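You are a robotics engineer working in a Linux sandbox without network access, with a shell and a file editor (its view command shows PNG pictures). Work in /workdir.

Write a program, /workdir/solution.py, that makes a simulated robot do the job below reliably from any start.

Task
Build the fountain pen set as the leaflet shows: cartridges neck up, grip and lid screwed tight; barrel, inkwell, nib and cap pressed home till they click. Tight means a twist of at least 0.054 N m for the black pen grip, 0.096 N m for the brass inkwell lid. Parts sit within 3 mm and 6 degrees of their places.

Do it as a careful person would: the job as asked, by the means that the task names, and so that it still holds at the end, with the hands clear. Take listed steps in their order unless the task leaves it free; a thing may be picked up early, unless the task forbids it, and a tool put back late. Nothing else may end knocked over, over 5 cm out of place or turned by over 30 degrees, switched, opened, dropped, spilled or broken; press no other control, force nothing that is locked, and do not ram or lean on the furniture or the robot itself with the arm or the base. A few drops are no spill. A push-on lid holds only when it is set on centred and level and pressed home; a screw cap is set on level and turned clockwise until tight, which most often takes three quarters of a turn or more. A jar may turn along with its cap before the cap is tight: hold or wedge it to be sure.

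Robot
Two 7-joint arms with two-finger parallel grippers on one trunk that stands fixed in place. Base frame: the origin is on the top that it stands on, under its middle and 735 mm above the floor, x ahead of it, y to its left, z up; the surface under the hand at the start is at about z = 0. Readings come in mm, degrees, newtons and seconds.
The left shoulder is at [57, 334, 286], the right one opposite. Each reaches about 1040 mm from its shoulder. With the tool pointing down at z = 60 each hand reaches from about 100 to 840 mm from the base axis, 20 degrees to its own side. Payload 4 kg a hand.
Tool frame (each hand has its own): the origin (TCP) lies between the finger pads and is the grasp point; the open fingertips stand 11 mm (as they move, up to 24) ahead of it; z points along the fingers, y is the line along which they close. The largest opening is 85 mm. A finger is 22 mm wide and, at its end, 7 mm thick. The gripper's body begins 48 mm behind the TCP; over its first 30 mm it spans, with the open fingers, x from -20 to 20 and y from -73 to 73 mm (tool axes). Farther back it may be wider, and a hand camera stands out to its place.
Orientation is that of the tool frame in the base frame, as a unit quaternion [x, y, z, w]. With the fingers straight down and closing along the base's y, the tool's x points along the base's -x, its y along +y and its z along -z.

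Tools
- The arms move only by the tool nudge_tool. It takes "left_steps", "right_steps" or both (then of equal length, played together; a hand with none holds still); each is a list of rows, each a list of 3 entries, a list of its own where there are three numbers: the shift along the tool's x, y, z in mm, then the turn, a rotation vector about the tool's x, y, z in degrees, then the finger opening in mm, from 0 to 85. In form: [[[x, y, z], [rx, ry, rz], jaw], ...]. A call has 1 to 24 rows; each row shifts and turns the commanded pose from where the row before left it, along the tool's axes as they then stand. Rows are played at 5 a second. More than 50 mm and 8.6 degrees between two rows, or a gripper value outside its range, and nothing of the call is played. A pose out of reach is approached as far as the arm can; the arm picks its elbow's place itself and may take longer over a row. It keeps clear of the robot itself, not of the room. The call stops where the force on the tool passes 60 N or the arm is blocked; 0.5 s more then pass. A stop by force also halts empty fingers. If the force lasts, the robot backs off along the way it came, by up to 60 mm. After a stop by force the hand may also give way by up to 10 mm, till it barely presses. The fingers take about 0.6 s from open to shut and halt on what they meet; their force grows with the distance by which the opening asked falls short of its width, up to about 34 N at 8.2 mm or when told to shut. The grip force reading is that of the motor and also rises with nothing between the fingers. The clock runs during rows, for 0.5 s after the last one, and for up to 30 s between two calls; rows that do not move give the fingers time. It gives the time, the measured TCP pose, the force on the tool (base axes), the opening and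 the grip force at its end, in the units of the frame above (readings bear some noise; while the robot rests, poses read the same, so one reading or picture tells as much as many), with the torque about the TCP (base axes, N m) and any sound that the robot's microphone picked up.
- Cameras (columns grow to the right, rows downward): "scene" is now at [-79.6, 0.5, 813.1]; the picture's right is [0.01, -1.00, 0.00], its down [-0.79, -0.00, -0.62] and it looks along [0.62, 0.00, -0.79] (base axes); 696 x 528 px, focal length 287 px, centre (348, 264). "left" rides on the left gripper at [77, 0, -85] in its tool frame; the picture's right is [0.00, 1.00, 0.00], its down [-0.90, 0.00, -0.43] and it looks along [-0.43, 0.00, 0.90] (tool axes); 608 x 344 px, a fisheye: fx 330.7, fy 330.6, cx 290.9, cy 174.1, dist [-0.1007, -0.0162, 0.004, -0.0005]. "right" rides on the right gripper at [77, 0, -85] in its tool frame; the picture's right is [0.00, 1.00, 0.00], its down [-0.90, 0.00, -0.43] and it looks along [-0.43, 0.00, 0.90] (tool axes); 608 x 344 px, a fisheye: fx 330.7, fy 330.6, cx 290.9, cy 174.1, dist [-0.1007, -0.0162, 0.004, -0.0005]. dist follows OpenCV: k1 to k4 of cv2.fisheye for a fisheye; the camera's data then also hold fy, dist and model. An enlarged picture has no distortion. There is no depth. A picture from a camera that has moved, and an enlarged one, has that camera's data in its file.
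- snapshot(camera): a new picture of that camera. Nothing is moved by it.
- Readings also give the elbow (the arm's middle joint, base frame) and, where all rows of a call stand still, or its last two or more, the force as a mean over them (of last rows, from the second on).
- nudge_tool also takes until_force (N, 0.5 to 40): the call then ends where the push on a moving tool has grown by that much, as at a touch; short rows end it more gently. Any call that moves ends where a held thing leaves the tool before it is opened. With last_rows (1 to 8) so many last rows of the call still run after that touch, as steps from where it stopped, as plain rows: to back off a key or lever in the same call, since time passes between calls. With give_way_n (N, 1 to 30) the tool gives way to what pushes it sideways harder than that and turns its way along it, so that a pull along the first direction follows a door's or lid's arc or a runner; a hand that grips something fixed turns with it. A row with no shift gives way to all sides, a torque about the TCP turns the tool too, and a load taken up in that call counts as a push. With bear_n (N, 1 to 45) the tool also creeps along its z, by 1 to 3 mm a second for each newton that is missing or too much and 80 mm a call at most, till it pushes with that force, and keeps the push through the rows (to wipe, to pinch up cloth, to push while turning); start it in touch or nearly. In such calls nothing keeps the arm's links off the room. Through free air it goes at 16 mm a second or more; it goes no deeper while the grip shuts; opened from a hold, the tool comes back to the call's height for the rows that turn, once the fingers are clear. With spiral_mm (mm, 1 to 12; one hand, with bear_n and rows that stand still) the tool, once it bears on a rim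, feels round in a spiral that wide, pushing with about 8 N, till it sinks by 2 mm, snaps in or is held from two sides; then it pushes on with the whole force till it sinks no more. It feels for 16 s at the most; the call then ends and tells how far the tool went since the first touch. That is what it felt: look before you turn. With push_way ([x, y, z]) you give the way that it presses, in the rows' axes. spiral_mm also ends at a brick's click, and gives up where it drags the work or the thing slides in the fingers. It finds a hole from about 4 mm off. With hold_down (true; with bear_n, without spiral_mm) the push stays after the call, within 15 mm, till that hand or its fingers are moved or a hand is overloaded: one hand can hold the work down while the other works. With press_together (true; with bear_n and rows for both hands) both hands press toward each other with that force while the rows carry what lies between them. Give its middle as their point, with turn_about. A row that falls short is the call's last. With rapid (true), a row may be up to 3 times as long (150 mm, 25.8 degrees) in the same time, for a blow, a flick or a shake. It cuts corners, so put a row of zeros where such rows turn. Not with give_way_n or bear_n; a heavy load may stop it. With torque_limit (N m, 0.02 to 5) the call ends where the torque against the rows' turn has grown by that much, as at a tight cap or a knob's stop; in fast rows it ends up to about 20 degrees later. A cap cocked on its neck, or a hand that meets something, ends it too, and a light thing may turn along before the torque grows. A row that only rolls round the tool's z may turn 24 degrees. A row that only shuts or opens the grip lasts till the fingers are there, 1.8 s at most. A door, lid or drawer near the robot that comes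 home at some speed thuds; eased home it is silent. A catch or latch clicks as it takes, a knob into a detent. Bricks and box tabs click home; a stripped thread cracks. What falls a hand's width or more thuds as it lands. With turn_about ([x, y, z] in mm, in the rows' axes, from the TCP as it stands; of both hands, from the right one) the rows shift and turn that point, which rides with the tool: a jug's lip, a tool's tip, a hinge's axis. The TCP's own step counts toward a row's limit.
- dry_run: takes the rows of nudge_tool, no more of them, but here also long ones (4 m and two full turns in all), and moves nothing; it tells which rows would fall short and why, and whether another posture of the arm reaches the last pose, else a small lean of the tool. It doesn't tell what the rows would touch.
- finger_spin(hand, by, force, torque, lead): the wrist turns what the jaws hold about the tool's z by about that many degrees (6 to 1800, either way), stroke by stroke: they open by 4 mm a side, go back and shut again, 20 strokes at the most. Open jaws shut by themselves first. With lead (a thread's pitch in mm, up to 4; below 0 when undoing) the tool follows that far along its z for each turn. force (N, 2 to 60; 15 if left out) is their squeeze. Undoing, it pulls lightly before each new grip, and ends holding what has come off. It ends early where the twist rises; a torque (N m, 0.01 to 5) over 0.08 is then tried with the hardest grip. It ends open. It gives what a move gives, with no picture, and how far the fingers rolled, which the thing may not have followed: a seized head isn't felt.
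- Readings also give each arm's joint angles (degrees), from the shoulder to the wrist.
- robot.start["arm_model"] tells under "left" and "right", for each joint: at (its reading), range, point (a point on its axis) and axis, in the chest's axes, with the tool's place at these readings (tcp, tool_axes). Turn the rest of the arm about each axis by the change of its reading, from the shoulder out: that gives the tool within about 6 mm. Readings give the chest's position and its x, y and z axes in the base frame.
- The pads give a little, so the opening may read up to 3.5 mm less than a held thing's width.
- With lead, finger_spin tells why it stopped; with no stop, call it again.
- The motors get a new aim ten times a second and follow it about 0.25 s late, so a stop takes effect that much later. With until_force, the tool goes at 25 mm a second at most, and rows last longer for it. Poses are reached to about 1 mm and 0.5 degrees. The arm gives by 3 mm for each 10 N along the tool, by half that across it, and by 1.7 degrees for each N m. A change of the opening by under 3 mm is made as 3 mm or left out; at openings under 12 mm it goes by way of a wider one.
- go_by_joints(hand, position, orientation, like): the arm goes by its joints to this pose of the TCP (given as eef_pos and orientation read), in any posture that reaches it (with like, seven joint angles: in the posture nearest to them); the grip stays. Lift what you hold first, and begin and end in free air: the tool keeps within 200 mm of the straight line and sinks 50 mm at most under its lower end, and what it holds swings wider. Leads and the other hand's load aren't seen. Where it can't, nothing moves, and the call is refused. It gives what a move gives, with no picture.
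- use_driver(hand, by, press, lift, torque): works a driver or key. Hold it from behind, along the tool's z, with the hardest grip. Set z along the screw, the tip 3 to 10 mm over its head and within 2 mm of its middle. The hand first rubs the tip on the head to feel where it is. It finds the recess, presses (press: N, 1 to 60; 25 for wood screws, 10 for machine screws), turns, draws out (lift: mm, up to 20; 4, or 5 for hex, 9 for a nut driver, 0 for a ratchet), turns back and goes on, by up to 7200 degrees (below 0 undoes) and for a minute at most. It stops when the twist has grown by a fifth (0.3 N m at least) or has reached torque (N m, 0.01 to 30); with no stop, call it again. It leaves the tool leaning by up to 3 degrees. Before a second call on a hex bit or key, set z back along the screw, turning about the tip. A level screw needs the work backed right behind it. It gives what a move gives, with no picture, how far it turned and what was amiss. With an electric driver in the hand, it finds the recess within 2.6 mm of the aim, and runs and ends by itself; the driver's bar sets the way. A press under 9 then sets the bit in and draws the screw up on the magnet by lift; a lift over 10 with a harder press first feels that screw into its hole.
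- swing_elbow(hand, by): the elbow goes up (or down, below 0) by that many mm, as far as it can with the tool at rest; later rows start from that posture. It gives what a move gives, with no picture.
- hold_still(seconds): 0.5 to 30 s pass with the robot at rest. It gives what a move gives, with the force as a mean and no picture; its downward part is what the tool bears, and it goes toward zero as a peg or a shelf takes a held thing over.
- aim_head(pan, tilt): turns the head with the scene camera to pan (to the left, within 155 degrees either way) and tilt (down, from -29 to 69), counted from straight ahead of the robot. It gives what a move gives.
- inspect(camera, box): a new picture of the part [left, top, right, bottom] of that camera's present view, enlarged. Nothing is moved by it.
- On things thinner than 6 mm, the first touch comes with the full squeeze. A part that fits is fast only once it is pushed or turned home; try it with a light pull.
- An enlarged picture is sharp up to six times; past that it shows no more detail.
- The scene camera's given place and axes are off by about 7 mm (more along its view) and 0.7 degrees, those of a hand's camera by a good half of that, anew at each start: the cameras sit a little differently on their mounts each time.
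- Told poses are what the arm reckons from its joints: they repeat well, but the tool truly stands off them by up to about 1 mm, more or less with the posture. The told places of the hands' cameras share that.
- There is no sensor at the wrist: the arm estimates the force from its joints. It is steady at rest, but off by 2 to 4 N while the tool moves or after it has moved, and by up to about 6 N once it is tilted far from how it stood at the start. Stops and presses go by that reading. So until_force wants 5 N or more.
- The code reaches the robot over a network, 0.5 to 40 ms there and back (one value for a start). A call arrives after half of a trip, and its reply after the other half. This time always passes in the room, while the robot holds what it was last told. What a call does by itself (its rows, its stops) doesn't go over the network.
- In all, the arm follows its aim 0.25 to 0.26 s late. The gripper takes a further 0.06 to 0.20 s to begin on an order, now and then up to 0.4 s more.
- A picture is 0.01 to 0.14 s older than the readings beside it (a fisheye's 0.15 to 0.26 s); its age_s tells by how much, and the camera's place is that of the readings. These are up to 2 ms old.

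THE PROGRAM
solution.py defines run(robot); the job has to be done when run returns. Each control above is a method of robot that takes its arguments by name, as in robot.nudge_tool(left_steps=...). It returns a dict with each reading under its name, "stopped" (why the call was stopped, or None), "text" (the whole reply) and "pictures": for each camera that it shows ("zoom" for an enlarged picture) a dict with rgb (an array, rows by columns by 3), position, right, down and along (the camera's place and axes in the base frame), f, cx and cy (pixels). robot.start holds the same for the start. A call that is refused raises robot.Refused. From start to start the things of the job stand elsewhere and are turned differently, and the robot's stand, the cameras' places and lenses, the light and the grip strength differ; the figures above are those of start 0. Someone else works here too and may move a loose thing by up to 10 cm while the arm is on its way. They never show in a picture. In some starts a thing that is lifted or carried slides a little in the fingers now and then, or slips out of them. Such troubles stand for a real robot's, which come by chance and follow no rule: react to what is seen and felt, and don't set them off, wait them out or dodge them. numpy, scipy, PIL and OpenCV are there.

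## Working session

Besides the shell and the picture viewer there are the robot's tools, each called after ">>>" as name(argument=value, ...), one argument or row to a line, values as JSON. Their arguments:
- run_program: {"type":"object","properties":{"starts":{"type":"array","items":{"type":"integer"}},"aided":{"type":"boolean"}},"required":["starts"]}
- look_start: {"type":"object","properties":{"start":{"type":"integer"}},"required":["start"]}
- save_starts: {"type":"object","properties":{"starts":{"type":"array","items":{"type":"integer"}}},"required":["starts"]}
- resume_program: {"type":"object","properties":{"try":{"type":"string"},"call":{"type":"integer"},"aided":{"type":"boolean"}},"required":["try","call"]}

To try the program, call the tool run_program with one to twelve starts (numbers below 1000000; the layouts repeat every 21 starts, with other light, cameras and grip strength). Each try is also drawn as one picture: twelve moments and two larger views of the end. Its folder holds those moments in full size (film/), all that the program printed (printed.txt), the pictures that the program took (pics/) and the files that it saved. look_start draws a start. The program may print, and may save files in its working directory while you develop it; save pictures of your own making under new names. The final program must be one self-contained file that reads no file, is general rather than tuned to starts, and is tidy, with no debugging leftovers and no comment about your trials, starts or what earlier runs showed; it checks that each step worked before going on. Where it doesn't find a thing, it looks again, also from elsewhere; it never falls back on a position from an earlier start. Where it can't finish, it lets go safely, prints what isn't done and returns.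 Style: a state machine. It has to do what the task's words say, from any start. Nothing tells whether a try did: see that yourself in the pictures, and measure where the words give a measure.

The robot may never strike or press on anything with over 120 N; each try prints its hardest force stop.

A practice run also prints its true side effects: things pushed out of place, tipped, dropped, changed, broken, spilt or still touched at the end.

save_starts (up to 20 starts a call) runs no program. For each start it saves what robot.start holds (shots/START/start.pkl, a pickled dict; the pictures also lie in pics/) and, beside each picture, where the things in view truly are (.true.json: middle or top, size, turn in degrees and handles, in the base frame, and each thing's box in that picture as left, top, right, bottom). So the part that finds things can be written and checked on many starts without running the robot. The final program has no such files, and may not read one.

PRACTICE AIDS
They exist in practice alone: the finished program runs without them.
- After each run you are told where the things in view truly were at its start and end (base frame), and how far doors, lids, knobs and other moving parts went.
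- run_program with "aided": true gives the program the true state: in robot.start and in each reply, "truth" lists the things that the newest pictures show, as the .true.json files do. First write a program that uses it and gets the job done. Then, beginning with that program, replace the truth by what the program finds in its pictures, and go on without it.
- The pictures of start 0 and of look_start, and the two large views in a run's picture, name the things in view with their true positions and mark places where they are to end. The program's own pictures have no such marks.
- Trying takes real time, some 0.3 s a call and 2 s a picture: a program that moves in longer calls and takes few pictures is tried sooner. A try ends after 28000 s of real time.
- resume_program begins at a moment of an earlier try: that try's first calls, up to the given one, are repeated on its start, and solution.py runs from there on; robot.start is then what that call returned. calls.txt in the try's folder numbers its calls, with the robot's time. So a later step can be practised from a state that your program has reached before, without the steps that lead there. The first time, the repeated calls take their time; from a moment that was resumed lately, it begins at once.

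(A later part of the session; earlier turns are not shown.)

```bash
cd /workdir && cat dev/src/7_*.py dev/src/4_*.py
```

```text
# ------------------------------------------------------------------- plans

REACH = (255.0, 720.0)  # of the wrist, from the shoulder
MAX_SWING = 145.0
LEANS = (0, 8, -8, 15, -15)
HEADROOM = 16.0
DETOUR = 6.0  # the cost of first shifting a part to where there is more room
MEETING = vec(350, 0, 0)  # the hands pass things over above this spot


@dataclass(frozen=True)
class Step:
    """A step of the leaflet. Heights are those of the part's foot, in the stand's frame."""
    part: str
    fastening: str   # "click", "push" or "screw"
    spot: tuple
    clear: float     # above this it is clear of what it goes on
    entered: float   # below this it has surely gone in
    let_go: float
    home: float
    turns: int = 0

    def seat(self, height, turn=0.0):
        return upright((*self.spot, height), turn)


STEPS = [
    Step("barrel", "click", (0, 0), 48, 44, 22, 22),
    Step("cartridge 1", "push", (0, 0), 92, 83, 59, 32),
    Step("grip", "screw", (0, 0), 105, 90.5, 88, 85, turns=3),
    Step("nib", "click", (0, 0), 120, 116, 110, 110),
    Step("cap", "click", (0, 0), 144, 112, 97, 97),
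    Step("inkwell", "click", (-58, 0), 21, 18, 13, 13),
    Step("lid", "screw", (-58, 0), 53, 51, 49, 45, turns=2),
    Step("cartridge 2", "push", (58, 17.8), 42, 38, 21, 21),
    Step("cartridge 3", "push", (58, -17.8), 42, 38, 21, 21),
]


@dataclass
class Plan:
    """A pose for a hand, reached straight down from `rise` above it."""
    arm: Arm
    tool: Pose
    cost: float
    width: float = 0.0    # of what comes between the fingers
    opening: float = 0.0
    rise: float = 0.0
    aside: bool = False

    @property
    def hover(self):
        return self.tool.shifted(self.rise * Z)

    def costlier(self, by):
        return replace(self, cost=self.cost + by)


def cheapest(plans):
    return min(plans, key=lambda plan: plan.cost, default=Plan(None, Pose(), np.inf))


def feasible(plan, purpose):
    if plan.cost == np.inf:
        raise Setback(f"no hand gets into place to {purpose}")
    return plan


@functools.lru_cache
def hand_points(*openings):
    """Points all over the hand, with the fingers at each of the openings."""
    boxes = [(box, 4.0 if k < 6 else 12.0) for opening in openings for k, box in enumerate(hand_boxes(opening))]
    return np.vstack([grid(*(np.linspace(low, high, int((high - low) / spacing) + 2) for low, high in box))
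                      for box, spacing in dict.fromkeys(boxes)])


def crowding(relief, tool, *openings):
    """The cost of how near the hand comes to things."""
    points = hand_points(*openings)
    lift = np.where(points[:, 2] < -40, 3.0, 0.3)
    points = tool.place(points)
    for margin, cost in ((12, 0.0), (8, 0.4), (4, 1.2), (2, 4.0)):
        if np.all(points[:, 2] - lift > relief.under(points, margin)):
            return cost
    return np.inf


def hands_meet(one, its_opening, other, other_opening):
    points = one.local(other.place(hand_points(other_opening)))[:, None]
    spans = vec(*hand_boxes(its_opening))
    margins = np.where(np.arange(len(spans)) < 6, 1.5, 10.0)[:, None]
    return ((points > spans[..., 0] - margins) & (points < spans[..., 1] + margins)).all(-1).any()


def strain(arm, tool):
    """The cost of how near a pose comes to the arm's limits."""
    reach, swing = np.linalg.norm(arm.to_wrist(tool)), abs(arm.swing(tool))
    if not REACH[0] <= reach <= REACH[1] or swing > MAX_SWING:
        return np.inf
    return (max(0.0, REACH[0] + 35 - reach, reach - REACH[1] + 60) / 45) ** 2 + (swing / 130) ** 4


def leant(tips, heading, lean, width):
    """The tool's pose with the fingertips' middle at a point, leant about the line along which they close."""
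    tool = pointing_down(tips, heading)
    tool = tool.turned(lean * tool.axes[:, 1])
    return tool.shifted(-fingertip(width) * tool.axes[:, 2])


def droop(lean):
    """How far a leaning fingertip's lower corner is below its middle."""
    return 11 * abs(np.sin(np.radians(lean)))


def lean_cost(lean):
    return (lean / 11) ** 2


@functools.lru_cache
def from_above(pinch, width, headings, leans=LEANS):
    """Tool poses in an upright part's frame, each with its cost."""
    return [(leant((pinch + droop(lean)) * Z, heading, lean, width), lean_cost(lean))
            for heading in headings for lean in leans]


def grasps_by_top(name, part=Pose()):
    """Grasps from which a part can be put in, each as the tool's pose, the width held and a cost."""
    kind = kind_of(name)
    return [(part @ tool, kind.width, cost + (name == "cap") * (heading_and_lean(tool)[0] / 60) ** 2)
            for tool, cost in from_above(kind.pinch, kind.width, kind.headings)]


def grasps_at(spot, headings, width, floor):
    """Grasps that reach as far below a spot as the floor allows."""
    grasps = []
    for heading, lean in itertools.product(headings, LEANS):
        depth = min(8.0, spot[2] - floor - 1.2 - droop(lean))
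        tool = leant(spot, heading, lean, width)
        if depth > 0.5:
            grasps.append((tool.shifted(depth * tool.axes[:, 2]), width, lean_cost(lean)))
    return grasps


def floor_under(kind, part, relief):
    return max(relief.under(middle_of(kind.shape, part)), part.place(kind.shape.corners)[:, 2].min())


def grasps_by_foot(kind, part, relief, waist=None):
    """Grasps of a part that lies or is upside down; they leave its top free for the other hand."""
    waist = kind.waist if waist is None else waist
    if part.tilt > 150:
        return grasps_at(part.place((waist + 3) * Z), [part.spun(turn).yaw for turn in kind.headings], kind.width, -np.inf)
    along = bearing(part.axes[:, 2])
    return grasps_at(part.place(waist * Z), (along, along + 180), kind.width, floor_under(kind, part, relief))


def grasps_anyhow(kind, part, relief):
    """Grasps that will do to shift a part: anywhere along it, or by its two ends."""
    length, middle = kind.shape.length, middle_of(kind.shape, part)
    if part.tilt < 30:
        return [(part @ tool, kind.width, cost) for tool, cost in from_above(kind.pinch, kind.width, kind.headings)]
    grasps = [(tool, width, cost + abs(waist - length / 2) / 20) for waist in np.linspace(-4, length + 4, 9)
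              for tool, width, cost in grasps_by_foot(kind, part, relief, waist)]
    across = bearing(part.axes[:, 2]) + 90
    for offset in (-7, 0, 7) if part.tilt < 150 and kind.shape is not NIB else ():
        grasps += [(tool, width, cost + 1 + abs(offset) / 7) for tool, width, cost in grasps_at(
            middle + offset * level(across), (across, across + 180), length, floor_under(kind, part, relief))]
    return grasps


class Planner:
    """Chooses hands and their poses."""

    def __init__(self, world, arms):
        self.world, self.arms = world, arms
        self.failed = []  # poses that a hand didn't get to or on with

    def other(self, arm):
        return self.arms[arm is self.arms[0]]

    def rate(self, arm, tool, width, rise, relief, gaps=(8, 5, 3)):
        """A plan for a pose, with the fingers as far open beside a width as there is room for."""
        cost = strain(arm, tool) + strain(arm, tool.shifted(rise * Z))
        if cost == np.inf:
            return Plan(arm, tool, cost)
        distance, angle = apart(arm.tool.at_height(0), tool.at_height(0))
        cost += 0.4 * min(1.0, distance / 10) + 0.3 * min(1.0, angle / 15)
        cost += 2.0 * sum(other is arm and near(pose, tool, 40, 40) for other, pose in self.failed)
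        return cheapest(Plan(arm, tool, cost + (gaps[0] - gap) / 5 + crowding(relief, tool, width, width + 2 * gap),
                             width, min(85.0, width + 2 * gap), rise) for gap in gaps)

    def seating(self, step):
        """A function that plans, for an arm and the part's pose in its hand, where to put the part in."""
        kind, relief, known = kind_of(step.part), self.world.relief(self.world.column(step.spot)), {}
        seats = [self.world.stand @ step.seat(step.let_go, turn) for turn in np.arange(0, 360, kind.symmetry or 15)]

        def plan(arm, part):
            plans = []
            for tool in (seat @ part.inverse() for seat in seats):
                key = arm, *np.round(tool.axes.ravel(), 2)
                if key not in known:
                    known[key] = self.rate(arm, tool, kind.width, step.clear + HEADROOM - step.let_go, relief, gaps=(4,))
                plans.append(known[key])
            return cheapest(plans)

        return plan

    def pick(self, step):
        """Where to grasp a loose part so that it can go on to its place, or else to somewhere with more room."""
        kind, part = kind_of(step.part), self.world.loose[step.part]
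        relief, seating = self.world.relief([step.part]), self.seating(step)
        top = part.place(kind.shape.corners)[:, 2].max()

        def rated(arm, grasps):
            return [self.rate(arm, tool, width, max(40.0, top + HEADROOM + fingertip(0) - tool.origin[2]), relief).costlier(cost)
                    for tool, width, cost in grasps]

        plans = []
        for arm in self.arms:
            if part.tilt < 30:
                plans += [plan.costlier(seating(arm, plan.tool.inverse() @ part).cost)
                          for plan in rated(arm, grasps_by_top(step.part, part)) if plan.cost < np.inf]
            else:
                onward = min(seating(self.other(arm), tool.inverse()).cost + cost for tool, _, cost in grasps_by_top(step.part))
                plans += [plan.costlier(onward) for plan in rated(arm, grasps_by_foot(kind, part, relief))]
        if cheapest(plans).cost > DETOUR and not self.world.racked(step.part):
            plans += [replace(plan.costlier(DETOUR), aside=True) for arm in self.arms
                      for plan in rated(arm, grasps_anyhow(kind, part, relief))]
        return feasible(cheapest(plans), f"pick up the {step.part}")

    def passing(self, hold, step, meeting=None):
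        """The giving hand's pose, unless that is settled, and the plan for the hand that takes the part by its top."""
        kind, giver, taker = kind_of(hold.name), hold.arm, self.other(hold.arm)
        relief, seating = self.world.relief(), self.seating(step)
        toward = taker.side * Y
        lean = unit(np.cross(-Z, toward)) * np.clip(hold.slant / 2, 40, 90)
        heading = bearing(toward if hold.part.axes[0, 2] > 0 else -toward)
        options = []
        for offer in [meeting] if meeting else [pointing_down(MEETING + z * Z, heading, lean) for z in range(130, 280, 35)]:
            cost = strain(giver, offer) + crowding(relief, offer, kind.width + 16) + offer.origin[2] / 100
            for tool, _, extra in grasps_by_top(hold.name, offer @ hold.part):
                plan = self.rate(taker, tool, kind.width, 0.0, relief, gaps=(8,)).costlier(cost + extra)
                if plan.cost < np.inf and not hands_meet(offer, kind.width + 16, tool, plan.opening):
                    options.append((offer, plan.costlier(seating(taker, tool.inverse() @ offer @ hold.part).cost)))
        offer, plan = min(options, key=lambda option: option[1].cost, default=(None, cheapest([])))
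        return offer, feasible(plan, f"take over the {hold.name}")

    def at_part(self, name, pinch, width, headings=ALL_ROUND, leans=LEANS, gap=5):
        """Plans for the fingertips at a height on a built-in part once it is home, for both arms and all headings."""
        step = next(step for step in STEPS if step.part == name)
        part, relief = self.world.stand @ step.seat(step.home), self.world.relief(self.world.column(step.spot))
        rise = max(0.0, self.world.top_at(step.spot) + HEADROOM - part.origin[2] - pinch)
        return [self.rate(arm, part @ tool, width, rise, relief, (gap,)).costlier(cost)
                for arm in self.arms for tool, cost in from_above(pinch, width, headings, leans)]

    def strokes(self, step):
        """The plan for the middle of the screwing strokes, and how far they turn to each side of it."""
        plans = self.at_part(step.part, kind_of(step.part).pinch, kind_of(step.part).width, leans=(0,))
        options = []
        for ring in (plans[:len(ALL_ROUND)], plans[len(ALL_ROUND):]):
            for middle, half in itertools.product(range(len(ring)), range(1, 6)):
                worst = max(ring[(middle + k) % len(ring)].cost for k in range(-half, half + 1))
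                options.append((replace(ring[middle], cost=worst + 6 / half), 15.0 * half))
        plan, half = min(options, key=lambda option: option[0].cost)
        return feasible(plan, f"screw the {step.part}"), half

    def free_spot(self, hold):
        """Where to set a held part down on the board, well away from everything."""
        shape, relief, board = kind_of(hold.name).shape, self.world.relief(), self.world.board
        plans = []
        for spot in board.place(grid(range(-320, 321, 40), range(-100, 101, 40), (0,))):
            room = sum(relief.under(spot, margin) <= BOARD_TOP + 1 for margin in (30, 50, 70))
            tool = pointing_down(spot, bearing(spot - hold.arm.shoulder))
            tool = tool.shifted((BOARD_TOP - (tool @ hold.part).place(shape.corners)[:, 2].min()) * Z)
            if room:
                plan = self.rate(hold.arm, tool, hold.arm.width, shape.span + HEADROOM, relief)
                plans.append(plan.costlier(np.linalg.norm(spot - board.origin) / 200 - 2 * room))
        return feasible(cheapest(plans), f"set down the {hold.name}")

    def route(self, arm, goal, hold):
        """Poses that lead up, across and down to a goal, no higher than it takes to clear everything."""
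        relief, start, points = self.world.relief(), arm.tool, hand_points(round(arm.width), round(arm.jaw))
        if hold and hold.arm is arm:
            points = np.vstack([points, hold.part.place(kind_of(hold.name).shape.skin)])
        cruise = 0.0
        for pose in [start, *arm.path(start, goal, arm.swing(start), 12.0)]:
            placed, wrist = pose.place(points), arm.to_wrist(pose)
            over_things = (relief.under(placed, 10) + HEADROOM - 4 - placed[:, 2]).max()
            over_shoulder = np.sqrt(max(0.0, REACH[0] ** 2 - wrist[:2] @ wrist[:2])) - abs(wrist[2])
            cruise = max(cruise, pose.origin[2] + max(over_things, over_shoulder if over_shoulder > 0 else -np.inf))
        up = [start.at_height(cruise)] if cruise > start.origin[2] + 1 else []
        over = [goal.at_height(cruise)] if cruise > goal.origin[2] + 1 else []
        return [*up, *over, goal]
# -------------------------------------------------------------------- arms

WRIST_BACK = 310.0
MAX_ROWS = 24


class Link:
    """The line to the robot: keeps the newest readings and what was heard."""

    def __init__(self, robot):
        self.robot, self.readings, self.sounds = robot, robot.start, []

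    def call(self, control, **arguments):
        try:
            reply = getattr(self.robot, control)(**arguments)
        except self.robot.Refused as refusal:
            raise Setback(f"{control} was refused: {refusal}") from refusal
        if "left_eef_pos" in reply:
            self.readings = reply
        self.sounds += [line[6:].strip() for line in reply["text"].splitlines() if line.startswith("heard:")]
        return reply

    def heard(self, sound):
        return any(sound in line for line in self.sounds)


class Arm:
    def __init__(self, link, name):
        self.link, self.name = link, name
        self.side = 1 if name == "left" else -1
        self.shoulder = vec(58, 334 * self.side, 286)
        self.rest = pointing_down((330, 540 * self.side, 300), 0)
        self.jaw = 85.0
        self.noted = None, None

    def reading(self, what):
        return self.link.readings[f"{self.name}_{what}"]

    @property
    def tool(self):
        readings, pose = self.noted
        if readings is self.link.readings:
            return pose
        return Pose(self.reading("eef_pos"), Rotation.from_quat(self.reading("orientation")).as_matrix())

    def note(self, tool):
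        """Takes a finer reading of the tool's pose, which holds till the next readings come."""
        self.noted = self.link.readings, tool

    @property
    def width(self):
        return self.reading("gripper_width")

    @property
    def upthrust(self):
        return self.reading("force")[2]

    def to_wrist(self, tool):
        return tool.origin - WRIST_BACK * tool.axes[:, 2] - self.shoulder

    def swing(self, tool):
        """How far the camera faces away from straight out; the last joint has to make up for it."""
        return wrap(heading_and_lean(tool)[0] - bearing(self.to_wrist(tool)))

    def path(self, start, goal, start_swing, pace, roll_pace=8.0):
        """Poses from start to goal, a row apart, that never wind the last joint through its end."""
        heading0, lean0 = heading_and_lean(start)
        heading1, lean1 = heading_and_lean(goal)
        wanted = self.swing(goal) - start_swing + bearing(self.to_wrist(goal)) - bearing(self.to_wrist(start))
        roll = wanted + wrap(heading1 - heading0 - wanted)
        shift = goal.origin - start.origin
        turn = abs(roll) + np.linalg.norm(lean1 - lean0)
        count = int(np.ceil(max(np.linalg.norm(shift) / pace, turn / roll_pace, 1)))
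        return [pointing_down(start.origin + t * shift, heading0 + t * roll, lean0 + t * (lean1 - lean0))
                for t in np.arange(1, count + 1) / count]

    def play(self, rows, **options):
        for first in range(0, len(rows), MAX_ROWS):
            reply = self.link.call("nudge_tool", **{f"{self.name}_steps": rows[first:first + MAX_ROWS]}, **options)
            if reply["stopped"]:
                break
        return reply

    def row(self, shift=(0, 0, 0), turn=(0, 0, 0)):
        return [[float(v) for v in shift], [float(v) for v in turn], float(self.jaw)]

    def move(self, *goals, pace=35.0, roll_pace=8.0, **options):
        """Goes through the goals and returns why the robot stopped short, if it did."""
        poses = [self.tool]
        joint = -self.side * self.reading("joint angles")[6]
        swing = joint + wrap(self.swing(poses[0]) - joint)
        for goal in goals:
            poses += self.path(poses[-1], goal, swing, pace, roll_pace)
            swing = self.swing(goal)
        steps = [a.inverse() @ b for a, b in zip(poses, poses[1:])]
        return self.play([self.row(step.origin, rotvec_of(step.axes)) for step in steps], **options)["stopped"]

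    def shift(self, by, pace=15.0, **options):
        return self.move(self.tool.shifted(by), pace=pace, **options)

    def roll(self, angle, pace, sink=0.0, **options):
        """Turns about the tool's z, clockwise as seen from behind it."""
        count = int(np.ceil(abs(angle) / pace))
        return self.play([self.row(sink / count * Z, angle / count * Z)] * count, **options)["stopped"]

    def set_jaw(self, opening):
        self.jaw = opening
        self.play([self.row()] * 3)
        return self.width

    def unfold(self):
        """Takes the elbow-up posture at the arm's resting place."""
        out = bearing(self.to_wrist(self.rest))
        like = [-self.side * out, 5, 0, 105, 0, 70, self.side * out]
        self.link.call("go_by_joints", hand=self.name, position=self.rest.origin.tolist(),
                       orientation=Rotation.from_matrix(self.rest.axes).as_quat().tolist(), like=like)
```

```bash
cd /workdir && cat dev/src/5_*.py dev/src/6_*.py
```

```text
# ------------------------------------------------------------------- world

@dataclass(frozen=True)
class Kind:
    """What is known of a loose thing."""
    shape: Shape
    colour: str             # the material that gives it away
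    symmetry: float         # the turn after which it is the same again; 0 if it is round
    width: float = 0.0      # between the pads, held from above
    pinch: float = 0.0      # the height of the fingertips on it, held from above
    headings: tuple = ()    # where the hand's camera may be, seen from it
    waist: float = 0.0      # the height on it of the pads' middle, held crosswise

    @property
    def area(self):
        """About how large it shows."""
        return 0.7 * np.sort(np.ptp(self.shape.corners, axis=0))[1:].prod()


ALL_ROUND = tuple(range(0, 360, 15))
KINDS = {
    "stand": Kind(STAND, "green", 360),
    "inkwell": Kind(INKWELL, "blue", 90, 42.0, 14.0, (0, 90, 180, 270), 0.0),
    "lid": Kind(LID, "brass", 0, 32.0, 3.5, ALL_ROUND, -6.0),
    "barrel": Kind(BARREL, "peach", 60, 15.0, 36.0, (30, 90, 150, 210, 270, 330), 18.0),
    "cap": Kind(CAP, "peach", 360, 16.2, 22.0, (0, 15, -15, 30, -30, 45, -45), 1.0),
    "grip": Kind(GRIP, "black", 0, 11.6, 19.0, ALL_ROUND, 3.0),
    "cartridge": Kind(CARTRIDGE, "blue", 0, 7.4, 38.0, ALL_ROUND, 21.0),
    "nib": Kind(NIB, "brass", 360, 8.4, 12.0, ALL_ROUND, -3.0),
}
FIXTURES = {
    "board": (BOARD, Pose()),
    "pen rack": (PEN_RACK, Pose((-125, 70, 0))),
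    "cartridge rack": (CARTRIDGE_RACK, Pose((202, -70, 0))),
    "peg": (PEG, Pose((-260.4, 14.8, 0))),
}
RACKED = {"barrel": (-70, 70, 0), "nib": (-180, 70, 4),
          "cartridge 1": (157, -70, 0), "cartridge 2": (202, -70, 0), "cartridge 3": (247, -70, 0)}
LOOSE = ["stand", "inkwell", "lid", "barrel", "cap", "grip", "cartridge 1", "cartridge 2", "cartridge 3", "nib"]


def kind_of(name):
    return KINDS[name.split()[0]]


def middle_of(shape, pose):
    return pose.place(shape.length / 2 * Z)


@dataclass
class Hold:
    """A part in a hand, with its pose in the tool's frame."""
    arm: Arm
    name: str
    part: Pose
    aside: bool = False  # it is only held to be set down where there is more room

    @property
    def slant(self):
        """The angle between the part's axis and the hand's: 0 if its top is toward the hand."""
        return 180 - self.part.tilt


class Relief:
    """The height of what stands on the table, cell by cell."""

    CELL, CORNER, SIZE = 2.0, vec(-100, -800), (500, 800)

    def __init__(self, things):
        self.heights, self.widened = np.zeros(self.SIZE, np.float32), {}
        for shape, pose in things:
            for solid in shape.solids:
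                cells = self.cells(pose.place(solid.corners))
                area = tuple(slice(low, high + 1) for low, high in zip(cells.min(0), cells.max(0)))
                spots = np.moveaxis(np.mgrid[area], 0, -1) * self.CELL + self.CORNER
                normals = solid.normals @ pose.axes.T
                limits = (solid.offsets + normals @ pose.origin - spots @ normals[:, :2].T) / (normals[:, 2] + 1e-9)
                top = limits[..., normals[:, 2] > -1e-9].min(-1)
                bottom = limits[..., normals[:, 2] <= -1e-9].max(-1)
                self.heights[area] = np.maximum(self.heights[area], np.where(top > bottom, top, 0))

    def cells(self, points):
        return np.clip(np.round((points[..., :2] - self.CORNER) / self.CELL).astype(int), 0, np.array(self.SIZE) - 1)

    def under(self, points, margin=0):
        """The greatest height within the margin of each point; the least, if the margin is below 0."""
        if margin not in self.widened:
            across = 2 * round(abs(margin) / self.CELL) + 1
            kernel = cv2.getStructuringElement(cv2.MORPH_ELLIPSE, (across, across))
            self.widened[margin] = (cv2.dilate if margin > 0 else cv2.erode)(self.heights, kernel)
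        cells = self.cells(points)
        return self.widened[margin][cells[..., 0], cells[..., 1]]


class World:
    """Where things are: fixtures and loose things in the base frame, built-in parts in the stand's."""

    def __init__(self):
        self.fixed, self.loose, self.built = {}, {}, {}
        self.last_relief = None, None

    def lay_board(self, board, leaflet):
        self.fixed = {name: (shape, board @ pose) for name, (shape, pose) in FIXTURES.items()}
        self.fixed["leaflet"] = (LEAFLET, leaflet)
        self.loose = {name: board @ Pose(spot) for name, spot in RACKED.items() if name not in self.built}

    @property
    def board(self):
        return self.fixed["board"][1]

    @property
    def stand(self):
        return self.loose["stand"]

    def shape(self, name):
        if name == "stand":
            return Group([(STAND, Pose()), *((kind_of(part).shape, pose) for part, pose in self.built.items())])
        return kind_of(name).shape

    def things(self, without=()):
        poses = dict(self.loose)
        if "stand" in poses and "stand" not in without:
            poses.update({name: self.stand @ pose for name, pose in self.built.items()})
        things = {**self.fixed, **{name: (kind_of(name).shape, pose) for name, pose in poses.items()}}
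        return [thing for name, thing in things.items() if name not in without]

    def racked(self, name):
        return name in RACKED and name in self.loose and near(self.loose[name], self.board @ Pose(RACKED[name]), 5, 20)

    def column(self, spot):
        """The parts that are built in at a spot of the stand, from the bottom up."""
        return [name for name, pose in self.built.items() if np.allclose(pose.origin[:2], spot)]

    def top_at(self, spot):
        return self.stand.origin[2] + max(self.built[name].origin[2] + kind_of(name).shape.length for name in self.column(spot))

    def relief(self, without=()):
        things = self.things(without)
        key = [pose.origin.tolist() + pose.axes.tolist() for _, pose in things]
        if key != self.last_relief[0]:
            self.last_relief = key, Relief(things)
        return self.last_relief[1]


# -------------------------------------------------------------------- eyes

MOUNT = Pose((76.9, -0.1, -84.45), rot(-25.5 * Y) @ np.column_stack([Y, -X, Z]))
SCENERY = Group(FIXTURES.values())
ANGULAR = ("stand", "inkwell", "barrel")
SURE = 0.6  # a score that needs no second look
AT_REST = vec(5, 5, 0, 0, 0, 5)  # how far a fit may move a thing that rests on something


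@dataclass
class Fit:
    pose: Pose
    score: float


def best_fit(fits):
    return max(fits, key=lambda fit: fit.score, default=Fit(Pose(), 0.0))


def camera_of(shot):
    axes = np.column_stack([shot["right"], shot["down"], shot["along"]])
    return Pose(shot["position"], Rotation.from_matrix(axes).as_matrix())


def grid(xs, ys, zs):
    return vec(*itertools.product(xs, ys, zs))


def around(point, radius):
    return point + radius * unit(grid((-1, 0, 1), (-1, 0, 1), (-1, 0, 1)) + 1e-9)


def resting_poses(name, floor, picture, pixel):
    """Lists of poses on a floor with the thing's middle at a pixel: standing, lying and upside down."""
    kind = kind_of(name)
    turns = np.arange(0, kind.symmetry, 12) if name in ANGULAR else [0]
    standing = [rot(turn * Z) for turn in turns]
    level_axes = [lying((0, 0, 0), toward).axes for toward in range(0, 360, 12)]
    attitudes = [standing] if name == "stand" else [standing, level_axes, [axes @ rot(180 * X) for axes in standing]]

    def resting(axes):
        middle = axes @ (kind.shape.length / 2 * Z)
        height = floor - (kind.shape.corners @ axes.T)[:, 2].min() + middle[2]
        return Pose(picture.lift(pixel, height) - middle, axes)

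    return [[resting(axes) for axes in attitude] for attitude in attitudes]


def settled(picture, shape, pose, relief):
    """The pose of a lying thing that looks the same in the picture, but rests on what is under it."""
    slopes, spans = line(0.7, 0.01, 1.0), shape.skin[:, 2] - shape.length / 2
    for _ in range(2):
        skin, ends = pose.place(shape.skin), pose.place([0 * Z, shape.length * Z])
        rises = (relief.under(skin, -2) - skin[:, 2] - slopes * spans).max(1)
        heights = ends[:, 2] + rises.min() + slopes[rises.argmin()] * shape.length * vec(-0.5, 0.5)
        foot, top = map(picture.lift, picture.project(ends), heights)
        pose = pose.turned(turn_between(pose.axes[:, 2], top - foot), ends.mean(0)).shifted((foot + top) / 2 - ends.mean(0))
    return pose


def with_roll_seen(picture, name, pose):
    """The pose of the cap or the nib, turned about its axis to where the clip or the blade shows."""
    if name == "cap":
        picture = picture.screened([(CAP, pose)], pose.origin, 100)
    mark = CLIP if name == "cap" else NIB
    fit = best_fit(Fit(pose.spun(turn), picture.scores(mark, pose.spun(turn), blur=0.3)[0]) for turn in range(0, 360, 4))
    if fit.score < SEEN:
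        return pose.spun(bearing(-pose.local(picture.camera.origin)))
    return refine(picture, mark, fit.pose, vec(0, 0, 0, 0, 0, 5), pose.axes, reaches=(0.5, 0.4))


class Eyes:
    """Takes pictures, finds things in them and keeps the world up to date."""

    def __init__(self, link, world):
        self.link, self.world = link, world
        self.lenses = link.readings["pictures"]
        self.mounts = {"left": MOUNT, "right": MOUNT}
        self.tones = dict.fromkeys(self.lenses, (0, 0, 0))
        self.head = Pose()

    def zoom(self, name, camera, points):
        """An enlarged shot of the part of a camera's view that takes in the points."""
        lens, seen = self.lenses[name], camera.local(points)
        off = np.linalg.norm(seen[:, :2], axis=1, keepdims=True) + 1e-9
        angles = np.arctan2(off, seen[:, 2:])
        pixels = (lens["cx"], lens["cy"]) + lens["f"] * seen[:, :2] / off * (np.tan(angles) if name == "scene" else angles)
        box = np.clip([pixels.min(0), pixels.max(0)], 0, lens["rgb"].shape[1::-1])
        return self.link.call("inspect", camera=name, box=[int(side) for side in box.ravel()])["pictures"]["zoom"]

    def from_head(self, points):
        return Picture(self.zoom("scene", self.head, points), self.head, self.tones["scene"])

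    def from_hand(self, arm, points):
        """A picture from a hand's camera; its data also give the best reading of the tool's pose."""
        self.link.call("hold_still", seconds=0.5)
        shot = self.zoom(arm.name, arm.tool @ MOUNT, points)
        arm.note(camera_of(shot) @ MOUNT.inverse())
        return Picture(shot, arm.tool @ self.mounts[arm.name], self.tones[arm.name], [(finger_shapes(arm.width), arm.tool)])

    def find_board(self):
        """Finds the board and the leaflet behind it with the head's camera."""
        self.link.call("aim_head", pan=0, tilt=62)
        self.link.call("hold_still", seconds=0.5)
        shot = self.link.call("snapshot", camera="scene")["pictures"]["scene"]
        self.head = camera_of(shot)
        ahead = vec(320, 0, BOARD_TOP)
        self.tones["scene"] = Picture(shot, self.head).tone_at(ahead + disc(90, 10))
        whole = Picture(shot, self.head, self.tones["scene"])
        board, _ = search(whole, SCENERY, [upright(ahead, yaw) for yaw in range(0, 360, 3)], disc(200, 10))
        picture = self.from_head(board.place(grid((-420, 420), (-190, 190), (0,))))
        board, _ = search(picture, SCENERY, [board.spun(turn) for turn in (0, -1, 1, -2, 2)], disc(16, 2))
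        seen = refine(picture, SCENERY, board, vec(10, 10, 10, 1, 1, 1), reaches=(8, 5, 3, 2))
        if picture.scores(SCENERY, seen, blur=1.5)[0] < SEEN:
            raise Setback("the board is not in sight")
        behind = board.at_height(0) @ Pose((0, 300, 0))
        leaflet, _ = search(whole, LEAFLET, [behind.spun(turn) for turn in range(-12, 13, 3)], disc(120, 5))
        self.world.lay_board(seen, leaflet)
        self.move_board(upright(seen.origin, seen.yaw).at_height(BOARD_TOP))

    def move_board(self, board):
        """Takes over a better pose of the board, and corrects the head camera's pose to agree with it."""
        change = board @ self.world.board.inverse()
        leaflet = change @ self.world.fixed["leaflet"][1]
        self.head = change @ self.head
        self.world.lay_board(board, upright(leaflet.origin, leaflet.yaw).at_height(0))

    def calibrate(self, arm, rack):
        """With the open hand over a rack: finds how the hand's camera sits and sees, and returns the rack's middle."""
        shape, pose = self.world.fixed[rack]
        self.tones[arm.name] = (0, 0, 0)
        picture = self.from_hand(arm, around(pose.origin, 120))
        self.tones[arm.name] = picture.tone_at(pose.origin + disc(100, 5))
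        picture.tones -= np.float32(self.tones[arm.name])

        fingers = Picture(self.zoom(arm.name, MOUNT, grid((-25, 25), (-55, 55), (-55, 25))), MOUNT, self.tones[arm.name])
        right, down, along = MOUNT.axes.T
        hand, score = search(fingers, OPEN_HAND, map(Pose, line(16, 1, along)), disc(11, 0.75, (right, down)))
        self.mounts[arm.name] = refine(fingers, OPEN_HAND, hand, vec(3, 3, 3, 0.6, 0.6, 0.6)).inverse() @ MOUNT
        picture.camera = arm.tool @ self.mounts[arm.name]

        picture = picture.screened([(kind_of(name).shape, part) for name, part in self.world.loose.items()], pose.origin, 120)
        pose, _ = search(picture, shape, [pose.spun(turn) for turn in (0, -2, 2)], disc(36, 2))
        pose = refine(picture, shape, pose, AT_REST, reaches=(3, 2, 1.2, 0.8))
        if min(score, picture.scores(shape, pose)[0]) < SEEN:
            raise Setback(f"the {arm.name} hand's camera doesn't see its fingers over the {rack}")
        return pose.origin

    def survey(self, without=()):
        """Confirms the loose things where they were, and searches for the others."""
        board = self.world.board
        pictures = [self.from_head(board.place(grid((-30 * side, 520 * side), (-220, 230), (0,)))) for side in (-1, 1)]
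        names = [name for name in LOOSE if name not in self.world.built and name not in without]
        for name in [name for name in names if name in self.world.loose and not self.world.racked(name)]:
            fit = self.match(name, pictures, [self.world.loose[name]], 4)
            if fit.score < SEEN or not near(fit.pose, self.world.loose[name], 3, 10):
                self.keep(name, self.second_look(name, fit))
        for name in [name for name in names if name not in self.world.loose]:
            self.keep(name, best_fit(self.second_look(name, fit) for fit in self.find(name, pictures)))

    def scan(self, arm, spot, names):
        """Searches for things round a spot with a hand's camera."""
        pictures = [self.from_hand(arm, around(spot + offset, 130)) for offset in grid((-90, 90), (-90, 90), (0,))]
        for name in names:
            self.keep(name, best_fit(self.find(name, pictures)))

    def keep(self, name, fit):
        self.world.loose[name] = fit.pose
        if fit.score < SEEN:
            del self.world.loose[name]

    def second_look(self, name, fit):
        if fit.score >= SURE:
            return fit
        shape = self.world.shape(name)
        picture = self.from_head(around(middle_of(shape, fit.pose), shape.span / 2 + 60))
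        return self.match(name, [picture], [fit.pose], 4)

    def match(self, name, pictures, poses, reach):
        """The best fit of a resting thing near one of the poses, in the picture that shows most of it."""
        shape = self.world.shape(name)
        middle = middle_of(shape, poses[0])
        picture = max(pictures, key=lambda picture: picture.inset(middle))
        picture = picture.screened(self.world.things([name]), middle, shape.span / 2 + reach)
        pose, _ = search(picture, shape, poses, disc(reach, max(1.0, reach / 8)))
        lies = 30 < pose.tilt < 150
        if lies:
            pose = settled(picture, shape, pose, self.world.relief([name]))
        give = AT_REST * (1, 1, 1, 1, 1, lies or name in ANGULAR)
        if give[5]:
            pose, _ = search(picture, shape, [pose.turned(turn * Z, middle_of(shape, pose)) for turn in (0, -3, 3, -6, 6)],
                             disc(3, 1))
        pose = refine(picture, shape, pose, give)
        return Fit(pose, picture.scores(shape, pose)[0])

    def find(self, name, pictures):
        """The likeliest fits of a thing, tried in all its ways of resting on the unexplained patches of its colour."""
        kind, relief, board = kind_of(name), self.world.relief(), self.world.board
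        patches = [(abs(np.log(area / kind.area)), pixel, picture) for picture in pictures
                   for area, pixel in picture.patches(kind.colour, self.world.things(), board.origin)
                   if area < 4 * kind.area and np.all(np.abs(board.local(picture.lift(pixel, BOARD_TOP))[:2]) < (530, 270))]
        fits = []
        for _, pixel, picture in sorted(patches, key=lambda patch: patch[0])[:7]:
            floors = {round(float(relief.under(picture.lift(pixel, z)))) for z in (0, 15, 35)}
            for floor in [BOARD_TOP] if name == "stand" else [floor for floor in floors if floor < 35]:
                for poses in resting_poses(name, floor, picture, pixel):
                    fit = self.match(name, pictures, poses, 27 if name == "stand" else 12)
                    skin = fit.pose.place(kind.shape.skin)
                    buried = np.mean(skin[:, 2] < relief.under(skin, -2) - 2)
                    if buried < 0.03:
                        fits.append(Fit(fit.pose, fit.score - 0.04 * (fit.pose.tilt > 150)))
            if best_fit(fits).score >= SURE:
                return [best_fit(fits)]
        return sorted(fits, key=lambda fit: -fit.score)[:3]

    def sight(self, arm, name):
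        """Looks closely at a loose thing from the hand that is over it."""
        shape, pose = self.world.shape(name), self.world.loose[name]
        picture = self.from_hand(arm, around(middle_of(shape, pose), shape.span / 2 + 22))
        fit = self.match(name, [picture], [pose], 12)
        if not self.world.racked(name):
            flipped = self.match(name, [picture], [pose @ Pose(shape.length * Z, rot(180 * X))], 12)
            fit = flipped if flipped.score > fit.score + 0.03 else fit
            if name in ("cap", "nib"):
                fit.pose = with_roll_seen(picture, name, fit.pose)
        self.keep(name, fit)
        if name not in self.world.loose:
            raise Setback(f"the {name} is no longer where it was")

    def in_hand(self, picture, hold):
        """Corrects the pose of a held part, which may have slid or swung between the pads; returns it in the base frame."""
        shape, tool = kind_of(hold.name).shape, hold.arm.tool
        pose, pads = tool @ hold.part, tool.place(12 * Z)
        slides = line(12, 0.5, pose.axes[:, 2])
        fits = []
        for turn in line(20, 1, 1.0).ravel():
            swung = pose.turned(turn * tool.axes[:, 1], pads)
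            merits = picture.edge_scores(Rims(shape), swung, slides, 0.4) - 0.02 * np.hypot(np.linalg.norm(slides, axis=1), turn / 2)
            fits.append(Fit(swung.shifted(slides[merits.argmax()]), merits.max()))
        spin = 3 * (0 < kind_of(hold.name).symmetry < 360)
        pose = best_fit(fits).pose if not near(best_fit(fits).pose, pose, 2, 4) else pose
        pose = refine(picture, shape, pose, vec(0.5, 0.7, 0.15, 0.5, 1.0, spin), tool.axes, (1.2, 0.7, 0.5), pads)
        hold.part = tool.inverse() @ (with_roll_seen(picture, "cap", pose) if hold.name == "cap" else pose)
        return tool @ hold.part

    def offered(self, taker, hold, offer):
        """Corrects the pose of a part that is held out to the taking hand, as that hand's camera sees it."""
        shape, pose = kind_of(hold.name).shape, offer @ hold.part
        middle = middle_of(shape, pose)
        picture = self.from_hand(taker, around(middle, shape.span / 2 + 15))
        picture = picture.screened([(finger_shapes(hold.arm.width), offer)], middle, 100)
        pose, _ = search(picture, shape, [pose], disc(7, 0.75, picture.camera.axes.T[:2]))
        pose = refine(picture, shape, pose, vec(1, 1, 1, 1.5, 1.5, 0), pose.axes)
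        if picture.scores(shape, pose)[0] >= SEEN:
            hold.part = offer.inverse() @ (with_roll_seen(picture, hold.name, pose) if hold.name == "cap" else pose)

    def host(self, picture, step):
        """Fits the stand, then the parts that the step's part goes on; returns the stand's frame as these have it."""
        self.keep("stand", self.match("stand", [picture], [self.world.stand], 10))
        if "stand" not in self.world.loose:
            raise Setback("the stand is no longer where it was")
        stand = self.world.stand
        under = [name for name in self.world.column(step.spot) if name != step.part][-2:]
        if not under:
            return stand
        column = Group((kind_of(name).shape, self.world.built[name]) for name in under)
        top = stand.place((*step.spot, column.length))
        picture = picture.screened(self.world.things(under), top, 80)
        pose, _ = search(picture, column, [stand], disc(4, 0.75))
        return refine(picture, column, pose, vec(2, 2, 0.1, 1, 1, 2), reaches=(1.2, 0.7, 0.5), about=top)

    def seated(self, arm, step):
        """Looks at a part that was let go on the stand; returns its pose, or None if it isn't there."""
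        shape, believed = kind_of(step.part).shape, self.world.built[step.part]
        middle = middle_of(shape, self.world.stand @ believed)
        picture = self.from_hand(arm, np.vstack([around(middle, shape.span / 2 + 10), around(middle - 30 * Z, 50)]))
        host = self.host(picture, step)
        picture = picture.screened(self.world.things([step.part]), middle, shape.span)
        pose, _ = search(picture, shape, [host @ believed], line(8, 0.5, host.axes[:, 2]))
        pose = refine(picture, shape, pose, vec(0.2, 0.2, 2, 1, 1, 0), about=pose.origin)
        if picture.scores(shape, pose)[0] < SEEN:
            return None
        self.world.built[step.part] = believed.at_height(host.local(pose.origin)[2])
        return pose
```

```bash
cd /workdir && cat dev/src/1_*.py dev/src/2_*.py
```

```text
"""Builds the fountain pen set in the order of its leaflet.

Lengths are in mm, angles in degrees, forces in N and twists in N m.
"""
import copy
import enum
import functools
import itertools
from dataclasses import dataclass, replace

import cv2
import numpy as np
from scipy.optimize import least_squares
from scipy.spatial.transform import Rotation

# ---------------------------------------------------------------- geometry

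X, Y, Z = np.eye(3)


def vec(*values):
    return np.array(values, float)


def unit(v):
    return v / np.linalg.norm(v, axis=-1, keepdims=True)


def wrap(angle, period=360.0):
    return (angle + period / 2) % period - period / 2


def rot(rotvec):
    return Rotation.from_rotvec(rotvec, degrees=True).as_matrix()


def rotvec_of(axes):
    return Rotation.from_matrix(axes).as_rotvec(degrees=True)


def bearing(v):
    return float(np.degrees(np.arctan2(v[1], v[0])))


def level(angle):
    """The level unit vector of a bearing."""
    return rot(angle * Z)[:, 0]


def turn_between(a, b):
    """The rotation vector of the shortest turn from direction a to direction b."""
    normal = np.cross(a, b)
    size = np.linalg.norm(normal)
    return normal * np.degrees(np.arctan2(size, a @ b)) / max(size, 1e-9)


class Pose:
    """A frame: its origin, and its axes as the columns of a matrix."""

    def __init__(self, origin=(0, 0, 0), axes=np.eye(3)):
        self.origin, self.axes = np.array(origin, float), np.array(axes, float)

    def __matmul__(self, other):
        return Pose(self.place(other.origin), self.axes @ other.axes)

    def place(self, points):
        return np.asarray(points, float) @ self.axes.T + self.origin

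    def local(self, points):
        return (np.asarray(points, float) - self.origin) @ self.axes

    def inverse(self):
        return Pose(-self.origin @ self.axes, self.axes.T)

    def spun(self, angle):
        """The same frame, turned about its own z."""
        return Pose(self.origin, self.axes @ rot(angle * Z))

    def shifted(self, by):
        return Pose(self.origin + by, self.axes)

    def at_height(self, z):
        return self.shifted((z - self.origin[2]) * Z)

    def turned(self, rotvec, about=None):
        about = self.origin if about is None else about
        return Pose(about + rot(rotvec) @ (self.origin - about), rot(rotvec) @ self.axes)

    @property
    def yaw(self):
        return bearing(self.axes[:, 0])

    @property
    def tilt(self):
        return float(np.degrees(np.arccos(np.clip(self.axes[2, 2], -1, 1))))


def apart(a, b):
    """The distance and the angle between two poses."""
    return np.linalg.norm(a.origin - b.origin), np.linalg.norm(rotvec_of(a.axes.T @ b.axes))


def near(a, b, distance, angle):
    return bool(np.all(np.less(apart(a, b), (distance, angle))))


def upright(origin, yaw=0.0):
    return Pose(origin, rot(yaw * Z))


def lying(origin, toward):
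    """A frame with its z level along a bearing and its x straight down."""
    return Pose(origin, np.column_stack([-Z, np.cross(level(toward), -Z), level(toward)]))


def pointing_down(origin, heading, lean=(0, 0, 0)):
    """A tool pose with its camera toward a heading, leant by a rotation vector."""
    return Pose(origin, rot(lean) @ rot(heading * Z) @ np.diag([1.0, -1.0, -1.0]))


def heading_and_lean(tool):
    lean = turn_between(-Z, tool.axes[:, 2])
    return bearing(rot(-lean) @ tool.axes[:, 0]), lean


class Setback(Exception):
    """A step didn't work out and has to be taken up again."""


# ------------------------------------------------------------------ shapes

BOARD_TOP = 9.0


class Solid:
    """A convex body between two outlines, given counter-clockwise, at two heights."""

    def __init__(self, material, heights, foot, top=None):
        self.material, self.smooth = material, len(foot) > 8
        self.foot, self.top = (np.column_stack([outline, np.full(len(foot), z)])
                               for outline, z in zip((foot, foot if top is None else top), heights))
        self.sides = unit(np.cross(np.roll(self.foot, -1, 0) - self.foot, self.top - self.foot))
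        self.normals = np.vstack([self.sides, -Z, Z])
        self.offsets = np.r_[(self.sides * self.foot).sum(1), -heights[0], heights[1]]

    @property
    def corners(self):
        return np.vstack([self.foot, self.top])

    def hides(self, points, eye):
        depth = self.offsets - 0.1 - points @ self.normals.T
        rate = (eye - points) @ self.normals.T + 1e-9
        enter = np.where(rate < 0, depth / rate, 0).max(1)
        leave = np.where(rate > 0, depth / rate, 1).min(1)
        return enter < leave

    def edges(self, eye, spacing):
        """Points on the rims and on those sides that show as lines, with the lines' directions."""
        facing = ((eye - self.foot) * self.sides).sum(1) > 0
        shown = facing != np.roll(facing, 1) if self.smooth else facing | np.roll(facing, 1)
        starts = np.vstack([self.foot, self.top, self.foot[shown]])
        spans = np.vstack([np.roll(self.foot, -1, 0), np.roll(self.top, -1, 0), self.top[shown]]) - starts
        ends = np.r_[0, np.cumsum(np.linalg.norm(spans, axis=1))]
        line, share = np.divmod(np.interp(np.arange(spacing / 2, ends[-1], spacing), ends, np.arange(len(ends))), 1)
        line = line.astype(int)
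        return starts[line] + share[:, None] * spans[line], unit(spans[line])

    def skin(self, spacing):
        """Points spread over the whole surface."""
        count = len(self.foot)
        around = np.r_[0, np.cumsum(np.linalg.norm(np.roll(self.foot, -1, 0) - self.foot, axis=1))]
        along = np.arange(spacing / 2, around[-1], spacing)
        foot, top = (np.column_stack([np.interp(along, around, ring[np.arange(count + 1) % count, k]) for k in range(3)])
                     for ring in (self.foot, self.top))
        levels = round((top[0, 2] - foot[0, 2]) / spacing + 0.3)
        points = [foot + (k + 0.5) / levels * (top - foot) for k in range(levels)]
        for ring in (self.foot, self.top):
            low, high = ring.min(0), ring.max(0)
            cells = np.maximum(np.round((high - low) / spacing), 1)
            grid = low + (np.indices(cells.astype(int)).reshape(3, -1).T + 0.5) * (high - low) / cells
            points.append(grid[(grid @ self.normals.T < self.offsets + 1e-6).all(1)])
        return np.vstack(points)


def circle(radius, at=(0, 0), corners=36, first=0.0):
    angles = np.radians(first + np.arange(corners) * 360 / corners)
    return radius * np.column_stack([np.cos(angles), np.sin(angles)]) + at


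def hexagon(flats):
    return circle(flats / np.sqrt(3), corners=6, first=30)


def oblong(half_x, half_y, at=(0, 0)):
    return vec((1, 1), (-1, 1), (-1, -1), (1, -1)) * (half_x, half_y) + at


def rod(material, heights, radius, top_radius=None, at=(0, 0)):
    return Solid(material, heights, circle(radius, at), circle(top_radius or radius, at))


def mouth(height, outline, material="hole"):
    """The opening of a hole, as a thin patch on the face that it is sunk in."""
    return Solid(material, (height - 0.15, height + 0.15), outline)


class Shape:
    """A thing made of solids, with its foot at z = 0; `grain` is the spacing of its sample points."""

    def __init__(self, grain, *solids):
        self.grain, self.solids = grain, solids
        self.corners = np.vstack([solid.corners for solid in solids])
        self.length = float(np.round(self.corners[:, 2].max()))
        self.span = np.ptp(self.corners, axis=0).max()
        skins = [solid.skin(2 * grain) for solid in solids]
        self.skin = np.vstack(skins)
        self.materials = np.repeat([solid.material for solid in solids], [len(skin) for skin in skins])

    def hides(self, points, eye):
        middle = self.length / 2 * Z
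        rays = unit(eye - points)
        near = np.linalg.norm(np.cross(middle - points, rays), axis=1) < np.linalg.norm(self.corners - middle, axis=1).max()
        hidden = np.zeros(len(points), bool)
        if near.any():
            hidden[near] = np.any([solid.hides(points[near], eye) for solid in self.solids], 0)
        return hidden

    def edges(self, eye):
        points, directions = map(np.vstack, zip(*(solid.edges(eye, self.grain) for solid in self.solids)))
        shown = ~self.hides(points, eye)
        return points[shown], directions[shown]


class Group:
    """Shapes that keep their poses to one another."""

    def __init__(self, members):
        self.members = list(members)
        self.corners = np.vstack([pose.place(shape.corners) for shape, pose in self.members])
        self.length, self.span = self.corners[:, 2].max(), np.ptp(self.corners, axis=0).max()
        self.skin = np.vstack([pose.place(shape.skin) for shape, pose in self.members])
        self.materials = np.concatenate([shape.materials for shape, _ in self.members])

    def hides(self, points, eye):
        return np.any([shape.hides(pose.local(points), pose.local(eye)) for shape, pose in self.members], 0)

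    def edges(self, eye):
        lines = [(pose, *shape.edges(pose.local(eye))) for shape, pose in self.members]
        points = np.vstack([pose.place(points) for pose, points, _ in lines])
        shown = ~self.hides(points, eye)
        return points[shown], np.vstack([directions @ pose.axes.T for pose, _, directions in lines])[shown]


class Rims:
    """The edges of a shape that run across its axis; they alone tell where it is along that axis."""

    def __init__(self, shape):
        self.shape, self.length = shape, shape.length

    def edges(self, eye):
        points, directions = self.shape.edges(eye)
        across = np.abs(directions[:, 2]) < 0.1
        return points[across], directions[across]


class Wire:
    """Lines that always show and black spots between them, each with its mirror image in y."""

    length = 0.0

    def __init__(self, lines, spots):
        ends = np.vstack([vec(*lines), vec(*lines) * (1, -1, 1)])
        self.points = np.vstack([np.linspace(a, b, 12) for a, b in ends])
        self.directions = np.repeat(unit(ends[:, 1] - ends[:, 0]), 12, 0)
        self.skin = np.vstack([spots, vec(*spots) * (1, -1, 1)])
        self.materials = np.full(len(self.skin), "hole")

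    def hides(self, points, eye):
        return np.zeros(len(points), bool)

    def edges(self, eye):
        return self.points, self.directions


BARREL = Shape(1.2, Solid("peach", (0, 70), hexagon(15)), mouth(70, circle(5.5)))
CARTRIDGE = Shape(0.8, rod("blue", (0, 63.5), 3.68), rod("pale", (63.5, 69), 3.68, 2.3), rod("pale", (69, 73), 2.3))
GRIP = Shape(0.7, mouth(0, circle(3.9)), rod("black", (0, 6.9), 4.95), rod("brass", (6.9, 12), 7.2),
             rod("black", (12, 31), 5.8), rod("black", (31, 35), 5.8, 5.1), mouth(35, circle(3.3)))
NIB = Shape(0.5, rod("black", (0, 10), 3.0), rod("brass", (10, 17), 4.2), rod("black", (17, 29), 2.4, 1.0, (0, 0.4)),
            Solid("brass", (17, 23.3), oblong(2.4, 0.25, (0, -0.9)), oblong(3.2, 0.25, (0, -0.9))),
            Solid("brass", (23.3, 33.6), oblong(3.2, 0.25, (0, -0.9)), oblong(0.1, 0.25, (0, -0.9))))
CAP = Shape(1.0, mouth(0, circle(6.6)), rod("brass", (1, 4.9), 8.25), rod("peach", (0, 52.1), 8.1),
            rod("peach", (52.1, 53.6), 8.1, 6.6))
CLIP = Shape(0.6, Solid("brass", (14.5, 48), oblong(0.45, 1.3, (9.5, 0))))
INKWELL = Shape(1.5, Solid("blue", (0, 31), oblong(21, 21)), rod("brass", (31, 40), 13), mouth(40, circle(8.9)))
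LID = Shape(1.2, mouth(0, circle(13.5), "brass"), rod("brass", (0, 11.1), 16), rod("brass", (11.1, 13), 15.1, 0.1))
STAND = Shape(2.0, Solid("green", (0, 21), oblong(92, 42)), mouth(21, oblong(22, 22, (-58, 0)), "green"),
              rod("brass", (21, 24), 16), rod("brass", (24, 48), 12), mouth(48, hexagon(15.3)),
              *(rod("brass", (21, 42), 6, at=(58, y)) for y in (-17.8, 17.8)),
              *(mouth(42, circle(4.2, (58, y))) for y in (-17.8, 17.8)))
BOARD = Shape(8.0, Solid("cream", (-BOARD_TOP, 0), oblong(380, 150)))
PEN_RACK = Shape(2.5, Solid("wood", (0, 14), oblong(80, 20)), mouth(14, circle(6)))
CARTRIDGE_RACK = Shape(2.5, Solid("wood", (0, 14), oblong(70, 20)))
PEG = Shape(1.0, rod("wood", (0, 11.5), 5.1))
LEAFLET = Shape(8.0, Solid("cream", (0, 265), oblong(210, 96), oblong(210, 1)))

OPEN_HAND = Wire(lines=[((9.4, 43.65, 9.82), (9.4, 48.65, 9.82)), ((7, 42.65, 11), (-7, 42.65, 11)),
                        ((-10.9, 42.65, 6), (-10.9, 42.65, -24)), ((-10.9, 42.95, -26.3), (-10.9, 44.95, -26.3)),
                        ((10.9, 44.65, -26.3), (10.9, 47.15, -26.3)), ((10.9, 44.23, 6), (10.9, 44.23, -22)),
                        ((10.9, 49.32, 7), (10.9, 49.32, -12)), ((10.68, 8.4, -48.76), (10.68, 14.7, -48.76)),
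                        ((10.68, 1.56, -50.45), (10.68, 7.04, -48.97)), ((10.68, 15.26, -49.3), (10.68, 15.26, -51.3))],
                 spots=[(x, 42.65, z) for x in (-8, 0, 8) for z in (-22, -8, 7)])


def fingertip(opening):
    """How far the fingertips stand ahead of the TCP."""
    return float(np.interp(opening, [0, 20, 32, 40, 50, 60, 72, 85], [24.2, 24.1, 23.4, 22.5, 21, 18.8, 15.5, 11]))


def hand_boxes(opening):
    """The hand as boxes in the tool frame, each as its spans in x, y and z; the fingers come first."""
    inner, tip = opening / 2, fingertip(opening)
    finger = [((-11, 11), (inner, inner + 6.7), (tip - 37.4, tip)),
              ((-7.5, 7.5), (inner + 6.7, inner + 13), (-20, tip - 6)),
              ((-14, 14), (inner + 5, inner + 34), (-40, tip - 42))]
    mirrored = [(xs, (-ys[1], -ys[0]), zs) for xs, ys, zs in finger]
    return finger + mirrored + [
        ((-20, 20), (-74, 74), (-80, -44)), ((-38, 38), (-42, 42), (-140, -80)), ((-55, -30), (-15, 15), (-120, -84)),
        ((37, 99), (-14, 14), (-122, -83)), ((-47, 80), (-47, 47), (-200, -140))]


def finger_shapes(opening):
    return Shape(20.0, *(Solid("black", zs, oblong(np.ptp(xs) / 2, np.ptp(ys) / 2, (np.mean(xs), np.mean(ys))))
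                         for xs, ys, zs in hand_boxes(opening)[:6]))
```

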